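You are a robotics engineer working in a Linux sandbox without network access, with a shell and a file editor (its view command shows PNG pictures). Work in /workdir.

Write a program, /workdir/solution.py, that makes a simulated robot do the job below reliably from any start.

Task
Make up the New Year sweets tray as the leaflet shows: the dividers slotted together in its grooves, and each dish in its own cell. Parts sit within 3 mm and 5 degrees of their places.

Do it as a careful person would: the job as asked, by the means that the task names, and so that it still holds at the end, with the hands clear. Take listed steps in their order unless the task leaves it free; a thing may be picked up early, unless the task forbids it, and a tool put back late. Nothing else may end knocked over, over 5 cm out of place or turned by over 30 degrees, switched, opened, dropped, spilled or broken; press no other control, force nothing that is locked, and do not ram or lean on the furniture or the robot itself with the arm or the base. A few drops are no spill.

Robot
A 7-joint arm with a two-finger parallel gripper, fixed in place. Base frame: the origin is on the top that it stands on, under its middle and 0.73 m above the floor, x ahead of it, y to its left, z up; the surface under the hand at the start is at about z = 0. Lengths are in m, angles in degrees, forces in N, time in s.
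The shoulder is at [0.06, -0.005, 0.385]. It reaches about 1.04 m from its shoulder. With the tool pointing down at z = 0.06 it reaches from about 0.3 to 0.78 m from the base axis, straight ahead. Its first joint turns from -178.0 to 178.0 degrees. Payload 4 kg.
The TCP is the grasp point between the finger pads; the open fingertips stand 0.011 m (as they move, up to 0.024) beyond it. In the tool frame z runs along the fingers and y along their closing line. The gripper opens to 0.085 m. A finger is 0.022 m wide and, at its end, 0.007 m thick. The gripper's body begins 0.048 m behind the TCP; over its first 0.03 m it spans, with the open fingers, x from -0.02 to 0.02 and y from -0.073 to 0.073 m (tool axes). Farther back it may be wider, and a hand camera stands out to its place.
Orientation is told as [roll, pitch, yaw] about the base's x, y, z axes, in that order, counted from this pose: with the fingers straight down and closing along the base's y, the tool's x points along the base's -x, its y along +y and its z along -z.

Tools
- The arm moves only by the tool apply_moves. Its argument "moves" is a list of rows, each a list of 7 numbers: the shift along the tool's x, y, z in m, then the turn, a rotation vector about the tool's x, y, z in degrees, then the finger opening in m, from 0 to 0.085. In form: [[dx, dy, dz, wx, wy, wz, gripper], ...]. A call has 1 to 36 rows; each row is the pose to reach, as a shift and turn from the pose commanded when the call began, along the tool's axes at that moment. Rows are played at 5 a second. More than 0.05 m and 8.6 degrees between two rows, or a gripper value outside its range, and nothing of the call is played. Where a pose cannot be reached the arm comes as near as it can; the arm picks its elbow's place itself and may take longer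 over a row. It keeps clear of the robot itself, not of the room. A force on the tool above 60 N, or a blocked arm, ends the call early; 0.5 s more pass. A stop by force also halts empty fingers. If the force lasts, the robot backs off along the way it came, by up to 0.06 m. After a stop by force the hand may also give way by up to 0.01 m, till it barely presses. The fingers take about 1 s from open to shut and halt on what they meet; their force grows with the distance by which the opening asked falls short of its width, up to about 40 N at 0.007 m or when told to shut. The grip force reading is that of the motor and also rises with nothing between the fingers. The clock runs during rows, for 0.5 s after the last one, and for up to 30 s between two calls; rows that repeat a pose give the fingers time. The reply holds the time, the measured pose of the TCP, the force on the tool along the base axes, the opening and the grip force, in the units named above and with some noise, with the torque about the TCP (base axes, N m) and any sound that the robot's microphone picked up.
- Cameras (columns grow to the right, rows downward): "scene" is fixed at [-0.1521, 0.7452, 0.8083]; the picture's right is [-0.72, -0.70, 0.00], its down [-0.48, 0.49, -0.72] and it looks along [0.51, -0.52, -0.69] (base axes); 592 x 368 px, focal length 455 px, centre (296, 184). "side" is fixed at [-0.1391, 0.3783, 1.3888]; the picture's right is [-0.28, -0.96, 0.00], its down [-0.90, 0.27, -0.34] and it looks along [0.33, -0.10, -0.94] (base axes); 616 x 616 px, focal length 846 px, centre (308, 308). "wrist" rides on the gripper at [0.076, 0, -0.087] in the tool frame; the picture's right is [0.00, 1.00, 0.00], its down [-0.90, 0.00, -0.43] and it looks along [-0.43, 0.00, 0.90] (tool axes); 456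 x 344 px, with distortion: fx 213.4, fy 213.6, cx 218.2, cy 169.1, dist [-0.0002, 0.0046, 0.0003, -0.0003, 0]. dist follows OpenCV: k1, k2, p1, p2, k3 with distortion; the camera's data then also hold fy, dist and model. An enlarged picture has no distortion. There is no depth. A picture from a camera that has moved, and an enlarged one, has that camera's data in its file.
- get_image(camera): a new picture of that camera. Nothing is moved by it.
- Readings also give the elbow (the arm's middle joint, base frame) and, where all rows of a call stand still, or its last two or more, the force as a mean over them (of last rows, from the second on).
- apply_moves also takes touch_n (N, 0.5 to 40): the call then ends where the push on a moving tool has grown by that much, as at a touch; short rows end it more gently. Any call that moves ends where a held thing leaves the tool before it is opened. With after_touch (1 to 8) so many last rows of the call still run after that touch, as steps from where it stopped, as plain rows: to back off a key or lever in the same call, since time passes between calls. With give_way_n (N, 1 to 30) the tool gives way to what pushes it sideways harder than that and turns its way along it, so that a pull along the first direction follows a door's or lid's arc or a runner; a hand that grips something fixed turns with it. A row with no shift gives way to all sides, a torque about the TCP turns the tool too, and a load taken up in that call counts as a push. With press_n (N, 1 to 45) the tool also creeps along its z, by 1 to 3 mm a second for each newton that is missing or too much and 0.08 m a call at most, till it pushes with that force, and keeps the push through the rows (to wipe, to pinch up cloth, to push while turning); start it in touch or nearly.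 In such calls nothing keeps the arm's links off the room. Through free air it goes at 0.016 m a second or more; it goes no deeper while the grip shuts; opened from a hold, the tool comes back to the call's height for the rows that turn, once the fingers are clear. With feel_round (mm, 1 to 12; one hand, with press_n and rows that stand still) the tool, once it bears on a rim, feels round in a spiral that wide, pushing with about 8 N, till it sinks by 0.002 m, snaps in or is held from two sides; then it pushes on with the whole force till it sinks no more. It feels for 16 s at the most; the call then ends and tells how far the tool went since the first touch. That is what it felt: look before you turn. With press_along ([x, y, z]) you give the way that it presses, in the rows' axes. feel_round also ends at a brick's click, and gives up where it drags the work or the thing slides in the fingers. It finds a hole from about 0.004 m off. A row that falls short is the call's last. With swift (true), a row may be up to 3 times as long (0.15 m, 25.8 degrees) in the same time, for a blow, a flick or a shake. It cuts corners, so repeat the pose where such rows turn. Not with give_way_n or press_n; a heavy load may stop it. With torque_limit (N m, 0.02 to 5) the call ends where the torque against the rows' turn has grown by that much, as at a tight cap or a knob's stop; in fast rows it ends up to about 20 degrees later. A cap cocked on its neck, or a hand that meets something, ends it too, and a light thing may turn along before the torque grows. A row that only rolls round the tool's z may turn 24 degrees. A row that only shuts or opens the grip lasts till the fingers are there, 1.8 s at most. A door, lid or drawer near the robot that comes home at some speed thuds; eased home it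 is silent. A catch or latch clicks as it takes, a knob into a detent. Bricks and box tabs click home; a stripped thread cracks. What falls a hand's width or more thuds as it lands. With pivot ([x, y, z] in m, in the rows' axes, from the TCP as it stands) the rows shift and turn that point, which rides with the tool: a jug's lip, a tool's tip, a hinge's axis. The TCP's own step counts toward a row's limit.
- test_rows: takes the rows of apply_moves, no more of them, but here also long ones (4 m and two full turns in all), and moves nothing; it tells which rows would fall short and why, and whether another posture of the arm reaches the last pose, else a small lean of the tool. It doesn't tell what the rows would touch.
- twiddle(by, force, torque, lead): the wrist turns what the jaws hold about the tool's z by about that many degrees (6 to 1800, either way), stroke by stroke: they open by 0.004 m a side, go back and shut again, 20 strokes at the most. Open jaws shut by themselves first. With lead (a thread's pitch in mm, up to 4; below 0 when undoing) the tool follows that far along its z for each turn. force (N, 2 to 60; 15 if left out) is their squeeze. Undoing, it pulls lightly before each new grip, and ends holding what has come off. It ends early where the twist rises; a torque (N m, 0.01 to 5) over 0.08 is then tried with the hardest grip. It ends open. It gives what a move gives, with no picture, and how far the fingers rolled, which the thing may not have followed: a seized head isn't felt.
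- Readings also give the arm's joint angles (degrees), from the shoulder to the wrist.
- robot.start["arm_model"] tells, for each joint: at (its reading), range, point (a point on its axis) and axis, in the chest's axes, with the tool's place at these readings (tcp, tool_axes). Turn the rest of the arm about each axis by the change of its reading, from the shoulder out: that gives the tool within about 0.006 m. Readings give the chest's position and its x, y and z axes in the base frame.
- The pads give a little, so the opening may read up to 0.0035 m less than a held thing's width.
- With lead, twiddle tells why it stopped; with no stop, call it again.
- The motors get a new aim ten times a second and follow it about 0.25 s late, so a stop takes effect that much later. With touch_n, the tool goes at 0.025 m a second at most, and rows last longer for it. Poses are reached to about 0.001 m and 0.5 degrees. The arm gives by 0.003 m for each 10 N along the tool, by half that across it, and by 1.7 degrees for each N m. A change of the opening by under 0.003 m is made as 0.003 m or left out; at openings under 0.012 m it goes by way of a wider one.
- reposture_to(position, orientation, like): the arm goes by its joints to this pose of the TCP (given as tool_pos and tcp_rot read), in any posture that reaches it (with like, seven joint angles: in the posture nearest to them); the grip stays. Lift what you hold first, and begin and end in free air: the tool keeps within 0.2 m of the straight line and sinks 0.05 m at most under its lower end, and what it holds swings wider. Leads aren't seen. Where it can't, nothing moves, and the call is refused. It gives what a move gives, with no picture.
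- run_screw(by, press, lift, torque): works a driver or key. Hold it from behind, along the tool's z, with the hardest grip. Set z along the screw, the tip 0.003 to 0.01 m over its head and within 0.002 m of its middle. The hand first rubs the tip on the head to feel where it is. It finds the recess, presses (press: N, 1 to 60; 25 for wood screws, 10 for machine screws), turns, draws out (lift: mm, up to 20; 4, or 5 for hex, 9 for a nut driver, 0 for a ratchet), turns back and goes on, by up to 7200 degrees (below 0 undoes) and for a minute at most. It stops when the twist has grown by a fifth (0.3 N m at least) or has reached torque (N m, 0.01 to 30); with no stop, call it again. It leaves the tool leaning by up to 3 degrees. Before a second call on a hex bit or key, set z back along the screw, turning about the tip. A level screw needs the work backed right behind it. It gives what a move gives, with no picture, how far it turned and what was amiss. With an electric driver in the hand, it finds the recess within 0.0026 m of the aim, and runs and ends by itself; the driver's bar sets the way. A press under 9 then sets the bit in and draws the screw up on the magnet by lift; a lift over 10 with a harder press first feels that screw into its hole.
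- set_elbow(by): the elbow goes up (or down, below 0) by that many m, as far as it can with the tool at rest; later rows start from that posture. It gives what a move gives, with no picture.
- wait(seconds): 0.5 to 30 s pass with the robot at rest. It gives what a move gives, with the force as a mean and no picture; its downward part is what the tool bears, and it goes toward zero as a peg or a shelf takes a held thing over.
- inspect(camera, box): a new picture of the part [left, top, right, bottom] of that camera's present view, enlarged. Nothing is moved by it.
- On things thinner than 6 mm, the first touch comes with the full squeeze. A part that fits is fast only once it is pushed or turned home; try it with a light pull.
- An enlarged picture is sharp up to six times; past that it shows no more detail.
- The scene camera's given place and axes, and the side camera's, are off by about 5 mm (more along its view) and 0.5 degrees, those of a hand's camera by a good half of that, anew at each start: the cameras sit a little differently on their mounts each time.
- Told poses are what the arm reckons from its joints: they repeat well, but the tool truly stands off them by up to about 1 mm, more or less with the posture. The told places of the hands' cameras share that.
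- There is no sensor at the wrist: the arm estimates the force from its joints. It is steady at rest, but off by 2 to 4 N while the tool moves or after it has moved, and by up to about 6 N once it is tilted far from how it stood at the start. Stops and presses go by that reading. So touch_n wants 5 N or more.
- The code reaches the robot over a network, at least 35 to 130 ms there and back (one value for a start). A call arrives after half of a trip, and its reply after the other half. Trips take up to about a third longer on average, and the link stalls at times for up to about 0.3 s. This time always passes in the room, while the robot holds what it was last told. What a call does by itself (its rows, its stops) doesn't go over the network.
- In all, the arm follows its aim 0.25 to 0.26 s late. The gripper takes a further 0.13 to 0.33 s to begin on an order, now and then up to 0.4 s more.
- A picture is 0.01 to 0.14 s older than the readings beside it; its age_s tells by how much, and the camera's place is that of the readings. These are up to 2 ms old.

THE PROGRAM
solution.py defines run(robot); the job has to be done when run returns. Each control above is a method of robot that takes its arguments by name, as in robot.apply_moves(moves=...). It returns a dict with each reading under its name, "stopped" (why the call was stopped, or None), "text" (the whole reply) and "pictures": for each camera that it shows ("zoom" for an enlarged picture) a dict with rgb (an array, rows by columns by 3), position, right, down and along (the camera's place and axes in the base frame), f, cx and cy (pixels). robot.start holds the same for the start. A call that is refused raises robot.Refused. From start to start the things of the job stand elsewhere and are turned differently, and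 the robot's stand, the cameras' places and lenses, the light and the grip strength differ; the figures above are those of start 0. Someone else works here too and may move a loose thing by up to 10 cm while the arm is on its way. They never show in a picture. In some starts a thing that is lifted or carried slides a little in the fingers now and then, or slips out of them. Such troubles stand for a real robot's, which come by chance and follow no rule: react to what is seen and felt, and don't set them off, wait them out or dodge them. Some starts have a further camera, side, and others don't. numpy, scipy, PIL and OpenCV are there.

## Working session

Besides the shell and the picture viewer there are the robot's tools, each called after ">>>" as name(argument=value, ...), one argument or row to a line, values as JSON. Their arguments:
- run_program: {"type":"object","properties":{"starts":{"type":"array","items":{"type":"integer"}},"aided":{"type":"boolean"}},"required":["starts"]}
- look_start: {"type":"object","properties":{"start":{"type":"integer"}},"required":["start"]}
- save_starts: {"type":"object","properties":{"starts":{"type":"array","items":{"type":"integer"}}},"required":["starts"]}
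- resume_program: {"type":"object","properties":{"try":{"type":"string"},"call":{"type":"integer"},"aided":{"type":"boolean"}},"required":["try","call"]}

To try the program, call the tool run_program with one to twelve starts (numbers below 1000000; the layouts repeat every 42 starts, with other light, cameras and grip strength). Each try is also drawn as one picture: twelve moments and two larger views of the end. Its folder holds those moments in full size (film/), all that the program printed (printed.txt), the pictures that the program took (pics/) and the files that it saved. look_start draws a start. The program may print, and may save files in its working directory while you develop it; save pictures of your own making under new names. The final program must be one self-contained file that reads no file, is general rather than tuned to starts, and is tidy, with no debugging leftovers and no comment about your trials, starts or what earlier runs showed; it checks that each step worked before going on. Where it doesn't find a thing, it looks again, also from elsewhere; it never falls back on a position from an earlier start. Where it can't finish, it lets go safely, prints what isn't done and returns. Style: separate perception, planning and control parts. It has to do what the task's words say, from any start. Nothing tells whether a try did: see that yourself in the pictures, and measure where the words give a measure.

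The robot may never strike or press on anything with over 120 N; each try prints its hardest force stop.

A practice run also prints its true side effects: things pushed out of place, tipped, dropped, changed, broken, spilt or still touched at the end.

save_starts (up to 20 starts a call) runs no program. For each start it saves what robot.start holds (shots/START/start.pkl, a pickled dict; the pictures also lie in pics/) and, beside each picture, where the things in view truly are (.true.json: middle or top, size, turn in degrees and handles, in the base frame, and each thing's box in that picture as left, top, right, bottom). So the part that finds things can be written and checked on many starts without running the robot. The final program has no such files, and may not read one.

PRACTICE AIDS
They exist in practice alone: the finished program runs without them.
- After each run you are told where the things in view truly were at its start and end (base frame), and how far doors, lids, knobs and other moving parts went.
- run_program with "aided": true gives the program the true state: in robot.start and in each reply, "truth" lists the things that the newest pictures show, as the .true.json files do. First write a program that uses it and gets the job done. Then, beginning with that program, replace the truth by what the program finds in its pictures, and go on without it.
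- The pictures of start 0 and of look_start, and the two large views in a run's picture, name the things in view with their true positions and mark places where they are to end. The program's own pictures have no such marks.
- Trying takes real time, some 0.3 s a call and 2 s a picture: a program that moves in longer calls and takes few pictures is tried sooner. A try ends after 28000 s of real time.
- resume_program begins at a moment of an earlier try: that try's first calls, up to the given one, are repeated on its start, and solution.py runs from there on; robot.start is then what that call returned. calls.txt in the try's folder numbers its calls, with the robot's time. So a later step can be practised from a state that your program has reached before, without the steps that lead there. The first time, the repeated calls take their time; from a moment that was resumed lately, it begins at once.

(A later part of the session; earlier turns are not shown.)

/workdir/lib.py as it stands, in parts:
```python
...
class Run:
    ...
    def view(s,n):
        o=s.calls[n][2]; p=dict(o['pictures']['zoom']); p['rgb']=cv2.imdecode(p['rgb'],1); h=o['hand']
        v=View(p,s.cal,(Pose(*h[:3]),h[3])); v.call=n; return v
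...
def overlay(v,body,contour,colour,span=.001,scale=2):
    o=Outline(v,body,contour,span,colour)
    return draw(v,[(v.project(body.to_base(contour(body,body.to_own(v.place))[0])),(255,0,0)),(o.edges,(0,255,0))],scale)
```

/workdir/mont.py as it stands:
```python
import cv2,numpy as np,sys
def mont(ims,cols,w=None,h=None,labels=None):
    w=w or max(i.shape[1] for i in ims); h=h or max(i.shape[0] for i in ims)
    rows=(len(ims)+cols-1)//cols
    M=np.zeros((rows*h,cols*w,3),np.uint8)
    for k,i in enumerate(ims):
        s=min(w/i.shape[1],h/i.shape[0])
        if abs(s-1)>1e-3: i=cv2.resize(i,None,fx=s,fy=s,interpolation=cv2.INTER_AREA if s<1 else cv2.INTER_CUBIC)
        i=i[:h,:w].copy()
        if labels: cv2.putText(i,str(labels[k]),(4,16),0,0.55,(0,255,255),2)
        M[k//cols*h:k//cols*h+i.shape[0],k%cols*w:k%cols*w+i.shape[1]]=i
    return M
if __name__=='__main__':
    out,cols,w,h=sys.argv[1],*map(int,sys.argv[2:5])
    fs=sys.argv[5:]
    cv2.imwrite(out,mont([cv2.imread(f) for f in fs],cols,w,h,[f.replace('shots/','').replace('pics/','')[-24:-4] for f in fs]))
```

```bash
cd /workdir && cat src/p4_control.py src/p5_job.py; cat dev.py lib.py
```

```text
# ----------------------------------------------------------------------------
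# Control
# ----------------------------------------------------------------------------

class Arm:
    """Moves the tool through poses of the base frame."""

    MAX_ROWS = 32
    CALL_SWING = 150.0
    ROW_SWING = 7.5

    def __init__(self, robot):
        self.robot = robot
        self.reading = robot.start
        self.opening = min(self.width, FULL_OPENING)

    @property
    def pose(self):
        """The measured pose, with the yaw counted as far round as the wrist's joints stand."""
        place = np.array(self.reading["tool_pos"])
        axes = Rotation.from_euler("xyz", self.reading["tcp_rot"], degrees=True).as_matrix() @ TOOL_DOWN
        joints = self.reading["joint angles"]
        return Pose.from_axes(place, axes, twist=joints[4] + joints[6])

    @property
    def width(self):
        return self.reading["grip_width"]

    def _steps(self, poses, step, swing):
        steps, last = [], self.pose
        for pose in poses:
            count = max(np.linalg.norm(pose.place - last.place) / step, last.swing_to(pose) / swing, 1)
            count = int(np.ceil(count - 1e-6))
            steps += [last.toward(pose, k / count) for k in range(1, count + 1)]
            last = pose
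        return steps

    def _rows(self, steps):
        start, rows, last = self.pose, [], np.zeros(3)
        for pose in steps:
            swing = Rotation.from_matrix(start.axes.T @ pose.axes).as_rotvec(degrees=True)
            last = min(swing, swing - 360 * unit(swing), key=lambda other: np.linalg.norm(other - last))
            rows.append([float(value) for value in (*start.to_tool(pose.place), *last, self.opening)])
        return rows

    def move(self, *poses, step=0.04, opening=None, touch=None, rest=1):
        """Goes through the poses in straight lines. Tells whether the last one was reached."""
        if opening is not None:
            self.opening = float(np.clip(opening, 0.0, FULL_OPENING))
        steps = self._steps(poses, step, self.ROW_SWING)
        options = {"touch_n": touch} if touch else {}
        while steps:
            start = self.pose
            batch = list(itertools.takewhile(lambda pose: start.swing_to(pose) <= self.CALL_SWING,
                                             steps[:self.MAX_ROWS]))
            steps = steps[len(batch):]
            rows = self._rows(batch)
            self.reading = self.robot.apply_moves(moves=rows + rows[-1:] * (0 if steps else rest), **options)
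            reached = self.pose
            if (self.reading["stopped"] or np.linalg.norm(reached.place - batch[-1].place) > 0.004
                    or reached.swing_to(batch[-1]) > 2.0):
                return False
        return True

    def grip(self, opening):
        """Sets the fingers' opening where the tool stands, and gives the width that they reach."""
        self.move(self.pose, opening=opening, rest=2)
        return self.width

    def can_follow(self, *poses):
        rows = self._rows(self._steps(poses, 0.5, 60.0))
        return "every row is in reach" in self.robot.test_rows(moves=rows)["text"]


class Eyes:
    """Takes pictures with the wrist camera."""

    def __init__(self, robot, arm):
        self.robot, self.arm = robot, arm
        self.calibration = Calibration()
        self.first_picture, self.first_pose = robot.start["pictures"]["wrist"], arm.pose

    def look(self, points=None):
        """The present view, enlarged on these points if any are given."""
        lens, pose = View(self.first_picture, self.calibration), self.arm.pose
        scale, middle = 1.0, lens.size / 2
        if points is not None:
            pixels = np.clip(lens.project(self.first_pose.to_base(pose.to_tool(points))), 0, lens.size)
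            scale = np.clip(np.max(np.ptp(pixels, axis=0) / lens.size), 0.2, 1.0)
            middle = (pixels.min(axis=0) + pixels.max(axis=0)) / 2
        corner = np.clip(middle - scale * lens.size / 2, 0, (1 - scale) * lens.size)
        box = [int(value) for value in (*corner, *(corner + scale * lens.size))]
        picture = self.robot.inspect(camera="wrist", box=box)["pictures"]["zoom"]
        return View(picture, self.calibration, (pose, self.arm.width))

    def look_at(self, body, margin):
        corners = np.array(list(itertools.product((-1, 1), repeat=3))) * (body.size / 2 + margin)
        return self.look(body.to_base(corners))


# ----------------------------------------------------------------------------
# The job
# ----------------------------------------------------------------------------

class Setback(Exception):
    """A step didn't work out."""


def require(condition, trouble):
    if not condition:
        raise Setback(trouble)


class Job:
    """The steps of the job, each checked before the next one."""

    def __init__(self, robot):
        self.robot = robot
        self.arm = Arm(robot)
        self.eyes = Eyes(robot, self.arm)
        self.scene = Scene()
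        self.arrangement = None

    def travel(self, pose, below=0.0, opening=None):
        require(self.arm.move(*route(self.scene, self.arm.pose, pose, below), opening=opening), "the way was blocked")

    # Getting to know the table

    def find_tray(self):
        """Finds the tray and, by it, how the wrist camera sits and sees."""
        pictures = self.robot.start["pictures"]
        guesses = (spot_tray(View(pictures[name], Calibration())) for name in ("scene", "side", "wrist")
                   if name in pictures)
        tray = next(guess for guess in guesses if guess)
        views = []
        for yaw in (0, -90, -180, -270):
            pose = Pose(level(tray.centre, 0.22), tray.yaw + yaw)
            self.travel(pose.shifted(-0.025 * pose.axes[:, 0] * (yaw % 180 == 0)))
            views.append(self.eyes.look())
            if len(views) == 1:
                balance_colours(views, tray, self.eyes.calibration)
                tray = spot_tray(views[0])
        balance_colours(views, tray, self.eyes.calibration)
        self.scene.tray = calibrate(views, tray, self.eyes.calibration)

    def study_leaflet(self):
        tray = self.scene.tray
        for across in (-0.1, -0.2, 0.0, -0.3, 0.1):
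            pose = Pose(level(tray.to_base((0.085, across, 0)), 0.22), tray.yaw, -25 * tray.axes[:, 1])
            self.travel(Pose.from_axes(pose.place, pose.axes, 30))
            view = self.eyes.look()
            self.scene.leaflet = find_leaflet(view)
            if self.scene.leaflet:
                close = self.eyes.look(self.scene.leaflet.to_base(PANEL_PLACE + circle(0.09, 0)))
                self.scene.leaflet = find_leaflet(close) or self.scene.leaflet
                self.arrangement = read_leaflet(close, self.scene.leaflet)
                if self.arrangement:
                    return
        raise Setback("the leaflet could not be read")

    def survey(self):
        """Looks over the whole board."""
        scene, views = self.scene, []
        for across in (0.42, 0.2, -0.05, -0.3):
            target = level(scene.tray.to_base((0.05, across, 0)), BOARD_TOP)
            pose = viewpoint(target, 0.25)
            self.travel(Pose(pose.place, scene.tray.yaw - 180, pose.lean))
            views.append(self.eyes.look())
        scene.board = scene.board or find_board(views, scene.tray)
        free = scene.workspace() & (scene.tray.box_distance(Plan.points(TRAY_FLOOR)) > 0.015)
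        dividers = spot_dividers(views, (LONG, SHORT, SHORT), free)
        dividers[1:] = sorted(dividers[1:], key=lambda divider: gap(divider.centre, scene.tray.centre))
        for number, divider in enumerate(dividers):
            scene.things[number] = divider
            scene.racks.append(Body.standing(level(divider.centre, BOARD_TOP + RACK_HEIGHT / 2), divider.yaw,
                                             (0.75 * divider.size[0], 0.05, RACK_HEIGHT)))
        scene.things.update(spot_dishes(views, {colour: scene.workspace() for colour in SWEETS}, scene.support))

    # Dividers

    @property
    def held(self):
        """The thing in the fingers, as it stands now."""
        body, pose = self.load
        return body.carried(pose, self.arm.pose)

    def hold(self, body):
        self.load = (body, self.arm.pose)

    def pick_divider(self, number):
        scene, arm = self.scene, self.arm
        grasp, opening = divider_grasp(scene, number)
        self.travel(grasp.at_height(0.15), opening=opening)
        divider, share = fit_body([self.eyes.look()], scene.things[number], divider_contour, "red",
                                  (0.01, 0.01, 0, 0, 0, 3), (0.012, 0.004, 0.002))
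        require(share > 0.5, "divider not seen")
        scene.things[number] = divider
        grasp, opening = divider_grasp(scene, number)
        arm.move(grasp.backed(APPROACH), opening=opening)
        require(arm.move(grasp, step=0.005, touch=10), "blocked")
        require(0.003 < arm.grip(0.0) < 0.007, "no divider in the fingers")
        self.hold(divider)
        require(arm.move(arm.pose.at_height(0.11), step=0.015), "lift failed")
        self.measure_held_divider()

    def measure_held_divider(self):
        held, pose = self.held, self.arm.pose
        close = self.eyes.look(pose.to_base([(0.03, 0, 0.006), (0.11, 0, 0.006)]))
        self.eyes.look(pose.to_base([(-0.02, 0, 0.006), (-0.09, 0, 0.006)]))
        held, share = fit_body([close], held, divider_contour, "red", (0.004, 0.002, 0, 0, 0, 1), (0.003, 0.001),
                               held.axes)
        self.hold(held)

    def divider_goal(self, number):
        held = self.held
        return tool_for(held, self.arm.pose, self.scene.slot(number, held.yaw))

    def level_divider(self, number):
        """Presses the held divider on the rim beside its grooves, which sets it level in the fingers."""
        arm = self.arm
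        aside = self.divider_goal(number).shifted(0.012 * self.scene.slot(number).axes[:, 1])
        arm.move(aside.shifted(UP * 0.055))
        arm.move(aside.shifted(UP * 0.015), step=0.003, touch=9)
        held = self.held
        self.hold(Body.standing(level(held.centre, TRAY_RIM + DIVIDER_HEIGHT / 2), held.yaw, held.size))

    def insert_divider(self, number):
        scene, arm = self.scene, self.arm
        self.travel(self.divider_goal(number).at_height(0.16), below=0.04)
        scene.tray, share = fit_tray([self.eyes.look()], scene.tray)
        self.measure_held_divider()
        for _ in range(4):
            arm.move(self.divider_goal(number).shifted(UP * 0.046), step=0.015)
            arm.move(self.divider_goal(number).shifted(UP * 0.033), step=0.005)
            LOG("misfit %.2f" % (1e3 * misfit(self.held, scene.slot(number, self.held.yaw))), _body(self.held))
            if misfit(self.held, scene.slot(number, self.held.yaw)) < 0.0005:
                break
        self.eyes.look()
        goal = self.divider_goal(number)
        arm.move(goal.shifted(UP * -0.002), step=0.003, touch=7)
        if 0.001 < arm.pose.place[2] - goal.place[2] < 0.01:
            arm.move(goal.shifted(UP * -0.003), step=0.002, touch=12)
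        if arm.pose.place[2] - goal.place[2] < 0.002:
            return True
        arm.move(goal.shifted(UP * 0.055), step=0.01)
        self.measure_held_divider()
        return False

    def seat_divider(self, number):
        self.pick_divider(number)
        for _ in range(4):
            if self.insert_divider(number):
                break
            self.level_divider(number)
        self.arm.grip(0.016)
        self.arm.move(self.arm.pose.at_height(0.16))
        self.scene.things[number] = self.scene.slot(number)
        self.eyes.look()

    # Dishes

    def locate_dish(self, colour):
        scene = self.scene
        dish, wide, close = scene.things[colour], [], []
        for twist in sorted((-65, 65), key=lambda twist: abs(twist - self.arm.pose.twist)):
            self.travel(viewpoint(dish.centre, 0.11, twist), opening=FULL_OPENING)
            wide.append(self.eyes.look())
            close.append(self.eyes.look_at(dish, 0.012))
        found = spot_dishes(close, {colour: Plan.near(dish.centre, 0.03)}, scene.support)
        require(found, "dish not seen")
        scene.things.update(found)

    def move_dish(self, colour, cell):
        scene, arm = self.scene, self.arm
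        dish = scene.things[colour]
        for grasp, release, goal in dish_moves(scene, colour, cell):
            way = route(scene, arm.pose, grasp.backed(APPROACH)) + [grasp]
            if arm.can_follow(*way, *route(scene, grasp, release)):
                break
        else:
            raise Setback("no grasp")
        self.travel(grasp.backed(APPROACH), opening=dish_opening(scene, dish))
        seen, share = fit_body([self.eyes.look_at(dish, 0.008)], dish, dish_contour, colour,
                               (0.005, 0.005, 0, 0, 0, 0), (0.004, 0.002, 0.001))
        require(share > 0.3, "dish has moved")
        require(arm.move(grasp.shifted(seen.centre - dish.centre), step=0.005, touch=10), "blocked")
        require(0.052 < arm.grip(0.046) < 0.06, "no dish in the fingers")
        held, holding = seen, arm.pose
        below = 0.055
        require(arm.move(leaned_into_reach(holding.shifted(UP * 0.05)), step=0.015), "lift failed")
        for target in (arm.pose, release.shifted(UP * 0.055)):
            if target.place[2] > 0 and gap(target.place, arm.pose.place) > 0.01:
                self.travel(target, below)
            held, holding = held.carried(holding, arm.pose), arm.pose
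            held, share = fit_body([self.eyes.look_at(held, 0.008)], held, dish_contour, colour,
                                   (0.005, 0.002, 0.005, 0, 5, 0), (0.004, 0.002, 0.001), holding.axes)
        if scene.tray.box_distance(goal.centre) < 0:
            scene.tray, _ = fit_tray([self.eyes.look()], scene.tray)
            goal = scene.cell(cell)
        planned = held.carried(holding, release)
        release = tool_for(planned, release, Body(goal.centre, turn(turn_between(planned.up, goal.up)) @ planned.axes, goal.size))
        arm.move(release.shifted(UP * 0.036), step=0.01)
        arm.move(release.shifted(UP * -0.0015), step=0.003, touch=7)
        require(arm.pose.place[2] < release.place[2] + 0.005, "caught")
        arm.grip(dish_opening(scene, goal))
        arm.move(arm.pose.backed(APPROACH), step=0.01)
        scene.things[colour] = goal

    def place_dish(self, colour, cell):
        for _ in range(5):
            self.locate_dish(colour)
            dish = self.scene.things[colour]
            if gap(dish.centre, self.scene.cell(cell).centre) < 0.005:
                return
            self.move_dish(colour, cell)

    def work(self):
        self.find_tray()
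        self.study_leaflet()
        self.survey()
        for number in range(3):
            self.seat_divider(number)
        for cell, colour in enumerate(self.arrangement):
            self.place_dish(colour, cell)


def run(robot):
    try:
        Job(robot).work()
    except Setback as trouble:
        print("Not done:", trouble)


# ---------------- dev wrapper (not part of the final program) ----------------
import pickle as _pk, time as _tm, builtins as _bi, traceback as _tb, sys as _sys
_log=[None]; _rec=[None]; _fits=[]
def LOG(*a):
    if _log[0]: _bi.print(*a,file=_log[0],flush=True)
def _mm(v): return '['+' '.join('%.1f'%(x*1e3) for x in v)+']'
def _short(t): return f"{t['name'].split()[0][:5]}{np.round(np.array(t['centre'])*1e3).astype(int).tolist()}y{t['yaw']:.0f}".replace(' ','')+(f"t{t['tilt']}" if t['tilt'] else '')
class _Rec:
    def __init__(s,r):
        s._r=r; s.start=r.start; s.Refused=r.Refused; s.n=0; s.calls=[('start',{},r.start)]; s.seen={}; s.truth=r.start.get('truth')
        s._diff(r.start)
    def _diff(s,o):
        out=[]
        if o.get('truth'): o['truth']=[dict(dict(yaw=0,tilt=0),**t) for t in o['truth'] if 'centre' in t and any(w in t['name'] for w in('dish','divider','tray','board'))]
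        for t in o.get('truth') or []:
            k=_short(t); old=s.seen.setdefault(t['name'],[])
            if k not in old[-2 if 'short' in t['name'] else -1:]: old.append(k); out.append(k)
        if o.get('truth'): s.truth=o['truth']
        return ' '.join(out)
    def __getattr__(s,name):
        def call(**k):
            s.n+=1
            try: o=getattr(s._r,name)(**k)
            except Exception as e:
                LOG(f'#{s.n}',name,'REFUSED',e); raise
            s.calls.append((name,k,o))
            if 'tool_pos' in o and name!='inspect':
                extra=[l for l in o['text'].split('\n') if l.split(':')[0] not in('time','tool_pos','tcp_rot','wrist_force','mean force','wrist_torque','grip_width','gripper_force','joint angles','elbow','chest position','chest axes',"joints allow a turn about the tool's z of")]
                LOG(f"#{s.n} t{o['time']:.0f} n{len(k.get('moves',[]))}{'T' if 'touch_n' in k else ''}",_mm(o['tool_pos']),str(o['tcp_rot']).replace(' ',''),'F'+str(np.round(o['wrist_force']).astype(int).tolist()).replace(' ',''),'w%.1f/%.0f'%(o['grip_width']*1e3,o['gripper_force']),(o['stopped'] or '').replace('the force on the tool changed by as much as was asked; the commanded pose now lies on the row\'s line, as far along as the tool got','TOUCH'),*[e for e in extra if not e.startswith('stopped')],s._diff(o))
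            else: LOG(f'#{s.n}',name[:4],o['text'][:150] if name=='test_rows' else '',s._diff(o))
            return o
        return call
def _vs(b):
    T=[t for t in (_rec[0].truth or []) if abs(max(t['size'])-max(b.size))<.004] if _rec[0] else []
    if not T: return ''
    t=min(T,key=lambda t:np.linalg.norm(b.centre-t['centre']))
    return 'err'+_mm(b.centre-t['centre'])+' true y%.0f t%s'%(t['yaw'],t['tilt'])
def _body(b): return 'None' if b is None else _mm(b.centre)+' y%.2f t%.1f@%.0f '%(b.yaw,b.tilt,bearing(b.up))+_vs(b)
_fit_body=fit_body
def fit_body(views,body,contour,colour,freedom,spans,frame=np.eye(3)):
    b,sh=_fit_body(views,body,contour,colour,freedom,spans,frame)
    who=_sys._getframe(1).f_code.co_name
    if who not in('fit_dish','settled'):
        LOG('   fit',who,colour if isinstance(colour,str) else '','share %.2f'%sh,'d'+_mm((b.centre-body.centre)@frame),_body(b))
        _fits.append((who,[getattr(v,'call',None) for v in views],body,colour if isinstance(colour,str) else None,freedom,spans,frame,b,sh))
    return b,sh
_spot_dishes=spot_dishes
def spot_dishes(views,allowed,support):
    r=_spot_dishes(views,allowed,support)
    for c in allowed: LOG('   spot',c,_body(r.get(c)))
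    _fits.append(('spot',[getattr(v,'call',None) for v in views],dict(r)))
    return r
_look=Eyes.look
def _look2(self,points=None):
    v=_look(self,points); v.call=_rec[0].n; _rec[0].calls[-1][2]['hand']=(v.hand[0].place,v.hand[0].yaw,v.hand[0].lean,v.hand[1]); _rec[0].cal=self.calibration; return v
Eyes.look=_look2
def _wrap(name):
    f=getattr(Job,name)
    def g(self,*a,**k):
        LOG('>>',name,*[x for x in a if isinstance(x,(int,str))]); return f(self,*a,**k)
    setattr(Job,name,g)
for _n in [n for n in vars(Job) if n[0]!='_' and n not in('travel','hold','divider_goal') and callable(getattr(Job,n))]: _wrap(_n)
_si=Setback.__init__
def _si2(self,*a): LOG('!! SETBACK',*a); Exception.__init__(self,*a)
Setback.__init__=_si2
_run=run
def _plain(x):
    if isinstance(x,Body): return ('Body',x.centre,x.axes,x.size)
    if isinstance(x,dict): return {k:_plain(v) for k,v in x.items()}
    if isinstance(x,(list,tuple)): return [_plain(v) for v in x]
    return x
def run(robot):
    _log[0]=open('log.txt','w'); rec=_rec[0]=_Rec(robot); t0=_tm.time(); c0=_tm.process_time(); del _fits[:]
    try: _run(rec)
    except Exception:
        LOG(_tb.format_exc()); raise
    finally:
        LOG('real %.0f cpu %.0f'%(_tm.time()-t0,_tm.process_time()-c0))
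        for _,_,o in rec.calls:
            for p in o.get('pictures',{}).values(): p['rgb']=cv2.imencode('.png',p['rgb'])[1]
        cal=rec.__dict__.get('cal')
        _pk.dump(dict(calls=rec.calls,fits=_plain(_fits),cal=cal and (cal.mount,cal.grey)),open('calls.pkl','wb'))
import glob,pickle,time,sys
exec(''.join(open(f).read() for f in sorted(glob.glob('/workdir/src/p*.py'))))
from mont import mont
import tr
np.set_printoptions(precision=2,suppress=True,linewidth=200)
def hand_of(place,rot,w): return (Pose.from_axes(np.array(place),Rotation.from_euler('xyz',rot,degrees=True).as_matrix()@TOOL_DOWN),w)
def draw(view,items,scale=1):
    im=np.ascontiguousarray(view.rgb[...,::-1].astype(np.uint8)); im[view.hidden]=im[view.hidden]//2+np.uint8([60,0,0])
    if scale!=1: im=cv2.resize(im,None,fx=scale,fy=scale,interpolation=cv2.INTER_CUBIC)
    for pts,col in items:
        for q in pts: cv2.circle(im,tuple(int(v) for v in (q+.5)*scale),1,col,-1)
    return im
class Run:
    def __init__(s,name):
        s.dir=sorted(glob.glob(f'/workdir/runs/{name}*'))[0]; d=pickle.load(open(s.dir+'/calls.pkl','rb')); s.calls=d['calls']; s.cal=Calibration(*d['cal']) if d['cal'] else Calibration()
        def un(x):
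            if isinstance(x,tuple) and x and isinstance(x[0],str) and x[0]=='Body': return Body(*x[1:])
            if isinstance(x,dict): return {k:un(v) for k,v in x.items()}
            if isinstance(x,list): return [un(v) for v in x]
            return x
        s.fits=un(d['fits'])
    def view(s,n):
        o=s.calls[n][2]; p=dict(o['pictures']['zoom']); p['rgb']=cv2.imdecode(p['rgb'],1); h=o['hand']
        v=View(p,s.cal,(Pose(*h[:3]),h[3])); v.call=n; return v
    def truth(s,n): return s.calls[n][2].get('truth') or []
def overlay(v,body,contour,colour,span=.001,scale=2):
    o=Outline(v,body,contour,span,colour)
    return draw(v,[(v.project(body.to_base(contour(body,body.to_own(v.place))[0])),(255,0,0)),(o.edges,(0,255,0))],scale)
```

```bash
cd /workdir && grep -v '^#.*insp' runs/016_start3*/log.txt | grep -n -E 'fit|>>|spot|SETB' | cut -c1-200 | head -120
```

```text
1:>> work
2:>> find_tray
7:>> study_leaflet
10:>> survey
16:   fit find_board wood share 0.61 d[1.3 -1.9 0.0] [325.3 246.1 6.0] y0.17 t0.0@0 err[0.3 1.1 -7.0] true y-90 t0
17:   spot yellow [426.0 530.8 37.9] y-1.28 t18.2@29 err[-4.0 0.8 3.9] true y-90 t0
18:   spot green [358.2 -94.7 34.0] y0.00 t0.0@0 err[1.2 0.3 0.0] true y-54 t0
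19:   spot white [337.8 441.8 34.0] y0.00 t0.0@0 err[-2.2 1.8 0.0] true y-90 t0
20:   spot blue [343.8 652.7 34.0] y0.00 t0.0@0 err[-3.2 2.7 0.0] true y80 t0
21:   spot pink [414.9 444.2 34.0] y0.00 t0.0@0 err[-1.1 2.2 0.0] true y93 t0
22:   spot purple [323.1 548.1 34.0] y0.00 t0.0@0 err[-0.9 1.1 0.0] true y6 t0
23:>> seat_divider 0
24:>> pick_divider 0
26:   fit pick_divider red share 1.00 d[-0.3 -1.3 0.0] [439.7 246.7 31.0] y-89.50 t0.0@0 err[-0.3 1.7 0.0] true y-90 t0
31:>> measure_held_divider
32:   fit measure_held_divider red share 1.00 d[0.3 -1.2 -0.0] [438.4 246.7 89.0] y-89.29 t0.4@14 err[-0.6 1.7 -0.0] true y-90 t0
33:>> insert_divider 0
35:   fit fit_tray black share 0.96 d[0.0 -0.5 0.0] [312.8 246.3 33.0] y0.53 t0.0@0 err[-0.2 1.3 0.0] true y-90 t0
36:>> measure_held_divider
37:   fit measure_held_divider red share 0.97 d[0.4 0.1 -0.0] [313.0 246.1 138.9] y-89.26 t0.1@-90 err[-1.0 1.1 -0.1] true y-90 t0
40:misfit 0.59 [312.4 246.5 71.8] y-89.36 t0.2@117 err[-1.6 1.5 -0.2] true y-90 t0
43:misfit 0.90 [312.5 245.3 72.1] y-89.36 t0.3@-71 err[-1.5 1.3 0.1] true y-90 t0
46:misfit 0.29 [312.7 246.3 71.5] y-89.36 t0.2@117 err[-1.3 1.3 0.5] true y-90 t0
50:>> seat_divider 1
51:>> pick_divider 1
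53:   fit pick_divider red share 0.88 d[2.9 -2.3 0.0] [370.9 25.7 31.0] y0.51 t0.0@0 err[0.9 0.7 0.0] true y0 t0
58:>> measure_held_divider
59:   fit measure_held_divider red share 1.00 d[-0.8 0.8 -0.0] [369.8 26.5 90.0] y0.94 t0.0@-90 err[-0.2 0.5 0.0] true y1 t1
60:>> insert_divider 1
62:   fit fit_tray black share 0.97 d[0.0 0.3 0.0] [312.8 246.6 33.0] y0.49 t0.0@0 err[-0.2 1.6 0.0] true y-90 t0
63:>> measure_held_divider
64:   fit measure_held_divider red share 1.00 d[-0.4 0.2 0.0] [312.8 283.5 140.1] y0.29 t0.4@-104 err[-1.2 1.5 0.1] true y0 t0
67:misfit 0.92 [312.6 284.7 72.1] y0.79 t0.3@135 err[-1.4 1.7 0.1] true y0 t1
70:misfit 0.62 [312.5 283.7 72.3] y0.29 t0.4@-27 err[-0.5 1.7 0.3] true y0 t1
73:misfit 0.46 [312.7 283.8 72.5] y0.29 t0.4@-124 err[-1.3 1.8 0.5] true y0 t0
77:>> seat_divider 2
78:>> pick_divider 2
80:   fit pick_divider red share 0.91 d[2.5 1.1 0.0] [370.5 -34.9 31.0] y0.53 t0.0@0 err[0.5 0.1 0.0] true y0 t0
85:>> measure_held_divider
86:   fit measure_held_divider red share 1.00 d[0.4 1.0 -0.0] [371.8 -34.4 89.7] y0.86 t0.0@-21 err[0.8 0.6 -0.3] true y0 t0
87:>> insert_divider 2
89:   fit fit_tray black share 0.96 d[-0.5 -0.4 0.0] [312.4 246.2 33.0] y0.45 t0.0@0 err[-0.6 1.2 0.0] true y-90 t0
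90:>> measure_held_divider
91:   fit measure_held_divider red share 1.00 d[-1.5 -0.2 0.0] [311.6 209.8 140.2] y0.32 t0.3@-18 err[-1.4 1.8 0.2] true y0 t0
94:misfit 0.47 [312.5 208.2 72.0] y0.42 t0.1@-180 err[-0.5 1.2 0.0] true y0 t0
98:>> place_dish yellow 0
99:>> locate_dish yellow
102:   spot yellow [428.8 531.7 34.0] y0.00 t0.0@0 err[-1.2 1.7 0.0] true y-90 t0
103:>> move_dish yellow 0
106:   fit move_dish yellow share 0.90 d[-0.4 -0.8 0.0] [428.5 530.9 34.0] y0.00 t0.0@0 err[-1.5 0.9 0.0] true y-90 t0
110:   fit move_dish yellow share 1.00 d[0.4 -0.9 -0.6] [428.2 531.5 84.5] y0.00 t0.2@-135 err[-1.8 1.5 0.5] true y-90 t0
112:   fit move_dish yellow share 0.76 d[-4.6 -1.1 4.5] [344.5 319.6 96.5] y0.54 t3.7@42 err[-5.5 -1.4 -4.5] true y-89 t0
113:   fit fit_tray black share 0.40 d[1.5 0.0 0.0] [313.8 246.2 33.0] y0.69 t0.0@0 err[0.8 1.2 0.0] true y-90 t0
118:>> locate_dish yellow
121:   spot yellow [354.8 324.4 46.0] y0.00 t0.0@0 err[-1.2 1.4 0.0] true y-90 t0
122:>> move_dish yellow 0
125:   fit move_dish yellow share 0.96 d[-0.3 -0.1 0.0] [354.5 324.3 46.0] y0.00 t0.0@0 err[-1.5 1.3 0.0] true y-90 t0
129:   fit move_dish yellow share 0.97 d[-0.1 -2.0 -0.4] [353.0 325.9 96.4] y0.10 t0.2@-135 err[-1.0 0.9 0.4] true y-89 t0
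130:   fit move_dish yellow share 1.00 d[-0.1 0.1 0.1] [353.0 325.8 96.3] y0.10 t0.2@-135 err[-1.0 0.8 0.3] true y-89 t0
131:   fit fit_tray black share 0.00 d[0.0 0.0 0.0] [313.8 246.2 33.0] y0.69 t0.0@0 err[0.8 1.2 0.0] true y-90 t0
136:>> locate_dish yellow
139:   spot yellow [351.1 322.1 46.0] y0.00 t0.0@0 err[-0.9 1.1 0.0] true y-88 t0
140:>> place_dish green 1
141:>> locate_dish green
144:   spot green [356.6 -94.7 34.0] y0.00 t0.0@0 err[-0.4 0.3 0.0] true y-54 t0
145:>> move_dish green 1
148:   fit move_dish green share 0.95 d[-0.4 -0.2 0.0] [356.3 -94.9 34.0] y0.00 t0.0@0 err[-0.7 0.1 0.0] true y-54 t0
152:   fit move_dish green share 0.92 d[2.0 -0.5 -2.6] [358.4 -94.9 86.2] y0.01 t1.7@-8 err[1.4 0.1 2.2] true y-53 t0
154:   fit move_dish green share 0.56 d[-8.5 -0.9 9.8] [344.7 242.7 91.7] y61.12 t10.7@48 err[-5.3 -4.3 -7.3] true y7 t1
155:   fit fit_tray black share 1.00 d[-0.4 -0.4 0.0] [313.5 245.7 33.0] y0.60 t0.0@0 err[0.5 0.7 0.0] true y-90 t0
160:>> locate_dish green
163:   spot green [357.1 253.3 46.0] y0.00 t0.0@0 err[-0.9 1.3 0.0] true y9 t0
164:>> move_dish green 1
167:   fit move_dish green share 0.97 d[-0.7 -0.5 0.0] [356.5 252.9 46.0] y0.00 t0.0@0 err[-1.5 0.9 0.0] true y9 t0
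171:   fit move_dish green share 0.97 d[0.1 -1.5 -0.5] [354.8 253.7 95.4] y0.07 t0.4@-165 err[-1.2 0.7 0.4] true y11 t1
172:   fit move_dish green share 0.97 d[-0.0 -0.0 0.1] [354.8 253.7 95.3] y0.07 t0.3@-172 err[-1.2 0.7 0.3] true y11 t1
173:   fit fit_tray black share 1.00 d[-0.2 -0.7 0.0] [313.3 245.1 33.0] y0.63 t0.0@0 err[0.3 0.1 0.0] true y-90 t0
178:>> locate_dish green
181:   spot green [350.6 244.8 46.0] y0.00 t0.0@0 err[-0.4 0.8 0.0] true y12 t0
182:>> place_dish white 2
183:>> locate_dish white
186:   spot white [339.0 441.6 34.0] y0.00 t0.0@0 err[-1.0 1.6 0.0] true y-90 t0
187:>> move_dish white 2
190:   fit move_dish white share 0.98 d[-0.4 -0.6 0.0] [338.6 441.0 34.0] y0.00 t0.0@0 err[-1.4 1.0 0.0] true y-90 t0
194:   fit move_dish white share 0.95 d[0.1 -1.1 -0.6] [338.1 442.1 84.5] y0.00 t0.3@-135 err[-1.9 1.1 0.5] true y-90 t0
196:   fit move_dish white share 1.00 d[0.3 0.2 -0.2] [349.7 171.5 101.1] y0.60 t0.5@-122 err[-0.3 0.5 0.1] true y-89 t0
197:   fit fit_tray black share 0.60 d[-0.8 0.7 0.0] [312.5 245.7 33.0] y0.37 t0.0@0 err[-0.5 0.7 0.0] true y-90 t0
202:>> locate_dish white
205:   spot white [350.3 171.3 46.0] y0.00 t0.0@0 err[-0.7 1.3 0.0] true y-90 t0
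206:>> place_dish blue 3
207:>> locate_dish blue
210:   spot blue [345.6 651.7 34.0] y0.00 t0.0@0 err[-1.4 1.7 0.0] true y80 t0
211:>> move_dish blue 3
214:   fit move_dish blue share 0.98 d[-0.0 -0.5 0.0] [345.6 651.2 34.0] y0.00 t0.0@0 err[-1.4 1.2 0.0] true y80 t0
218:   fit move_dish blue share 1.00 d[0.0 -1.8 -0.4] [344.0 651.7 83.9] y0.00 t0.3@-120 err[-2.0 0.7 0.9] true y80 t0
220:   fit move_dish blue share 0.97 d[0.1 0.1 -0.2] [272.7 321.6 101.9] y-14.80 t0.5@-45 err[-1.3 1.6 -0.1] true y65 t0
221:   fit fit_tray black share 0.70 d[0.5 0.2 0.0] [313.0 246.0 33.0] y0.42 t0.0@0 err[0.0 1.0 0.0] true y-90 t0
226:>> locate_dish blue
229:   spot blue [275.6 320.8 46.0] y0.00 t0.0@0 err[-0.4 1.8 0.0] true y65 t0
230:>> place_dish pink 4
231:>> locate_dish pink
234:   spot pink [413.3 444.5 34.0] y0.00 t0.0@0 err[-2.7 2.5 0.0] true y93 t0
235:>> move_dish pink 4
238:   fit move_dish pink share 0.40 d[2.9 0.3 0.0] [416.2 444.8 34.0] y0.00 t0.0@0 err[0.2 2.8 0.0] true y93 t0
242:   fit move_dish pink share 0.73 d[-5.1 -1.0 4.4] [411.5 442.3 79.0] y-0.07 t4.0@45 err[-3.5 -0.7 -4.0] true y93 t0
244:   fit move_dish pink share 0.73 d[-0.1 -0.2 0.0] [270.5 243.0 97.4] y-0.09 t4.4@48 err[-2.5 -1.0 -4.6] true y93 t1
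245:   fit fit_tray black share 0.81 d[-0.5 0.2 0.0] [312.5 246.2 33.0] y0.47 t0.0@0 err[-0.5 1.2 0.0] true y-90 t0
250:>> locate_dish pink
253:   spot pink [275.7 250.0 46.0] y0.00 t0.0@0 err[-2.3 2.0 0.0] true y95 t0
254:>> place_dish purple 5
255:>> locate_dish purple
258:   spot purple [323.0 548.6 34.0] y0.00 t0.0@0 err[-1.0 1.6 0.0] true y6 t0
259:>> move_dish purple 5
262:   fit move_dish purple share 0.98 d[-0.4 -0.3 0.0] [322.6 548.3 34.0] y0.00 t0.0@0 err[-1.4 1.3 0.0] true y6 t0
266:   fit move_dish purple share 1.00 d[-0.9 -2.7 -0.7] [320.6 549.2 84.1] y-0.00 t0.2@-144 err[-1.4 1.2 0.1] true y5 t0
268:   fit move_dish purple share 0.95 d[-0.4 0.2 0.0] [275.1 170.9 102.3] y-14.00 t0.4@113 err[-0.9 0.9 0.3] true y-9 t1
269:   fit fit_tray black share 0.76 d[-0.6 0.1 0.0] [311.9 246.3 33.0] y0.53 t0.0@0 err[-1.1 1.3 0.0] true y-90 t0
274:>> locate_dish purple
277:   spot purple [276.0 171.6 46.0] y0.00 t0.0@0 err[-0.0 1.6 0.0] true y-9 t0
```

```bash
cd /workdir && cat mont.py && cat > t12.py <<'EOF'
exec(open('lib.py').read())
R=Run('016_start3')
ims=[]
for f in R.fits:
    if f[0]=='move_dish' and f[1][0] in (106,110,112,152,154,238,242,244,266):
        v=R.view(f[1][0]); ims.append(overlay(v,f[7],dish_contour,f[3],scale=1))
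print([i.shape for i in ims], [f[1] for f in R.fits if f[0]=='move_dish'])
EOF
python3 t12.py
```

```text
import cv2,numpy as np,sys
def mont(ims,cols,w=None,h=None,labels=None):
    w=w or max(i.shape[1] for i in ims); h=h or max(i.shape[0] for i in ims)
    rows=(len(ims)+cols-1)//cols
    M=np.zeros((rows*h,cols*w,3),np.uint8)
    for k,i in enumerate(ims):
        s=min(w/i.shape[1],h/i.shape[0])
        if abs(s-1)>1e-3: i=cv2.resize(i,None,fx=s,fy=s,interpolation=cv2.INTER_AREA if s<1 else cv2.INTER_CUBIC)
        i=i[:h,:w].copy()
        if labels: cv2.putText(i,str(labels[k]),(4,16),0,0.55,(0,255,255),2)
        M[k//cols*h:k//cols*h+i.shape[0],k%cols*w:k%cols*w+i.shape[1]]=i
    return M
if __name__=='__main__':
    out,cols,w,h=sys.argv[1],*map(int,sys.argv[2:5])
    fs=sys.argv[5:]
    cv2.imwrite(out,mont([cv2.imread(f) for f in fs],cols,w,h,[f.replace('shots/','').replace('pics/','')[-24:-4] for f in fs]))
[] [[95], [99], [101], [115], [119], [120], [140], [144], [146], [160], [164], [165], [185], [189], [191], [211], [215], [217], [237], [241], [243], [263], [267], [269]]
```

```bash
cd /workdir && cat > t12.py <<'EOF'
exec(open('lib.py').read())
R=Run('016_start3')
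ims=[]
for f in R.fits:
    if f[0]=='move_dish' and f[1][0] in (95,99,101,144,146,237,241,243,267):
        v=R.view(f[1][0]); ims.append(overlay(v,f[7],dish_contour,f[3],scale=1))
print([i.shape for i in ims])
cv2.imwrite('v/a.png',mont(ims,3,560,422))
EOF
python3 t12.py
```

```text
[(347, 456, 3), (347, 456, 3), (347, 456, 3), (347, 456, 3), (347, 456, 3), (347, 456, 3), (347, 456, 3), (347, 456, 3), (347, 456, 3)]
```

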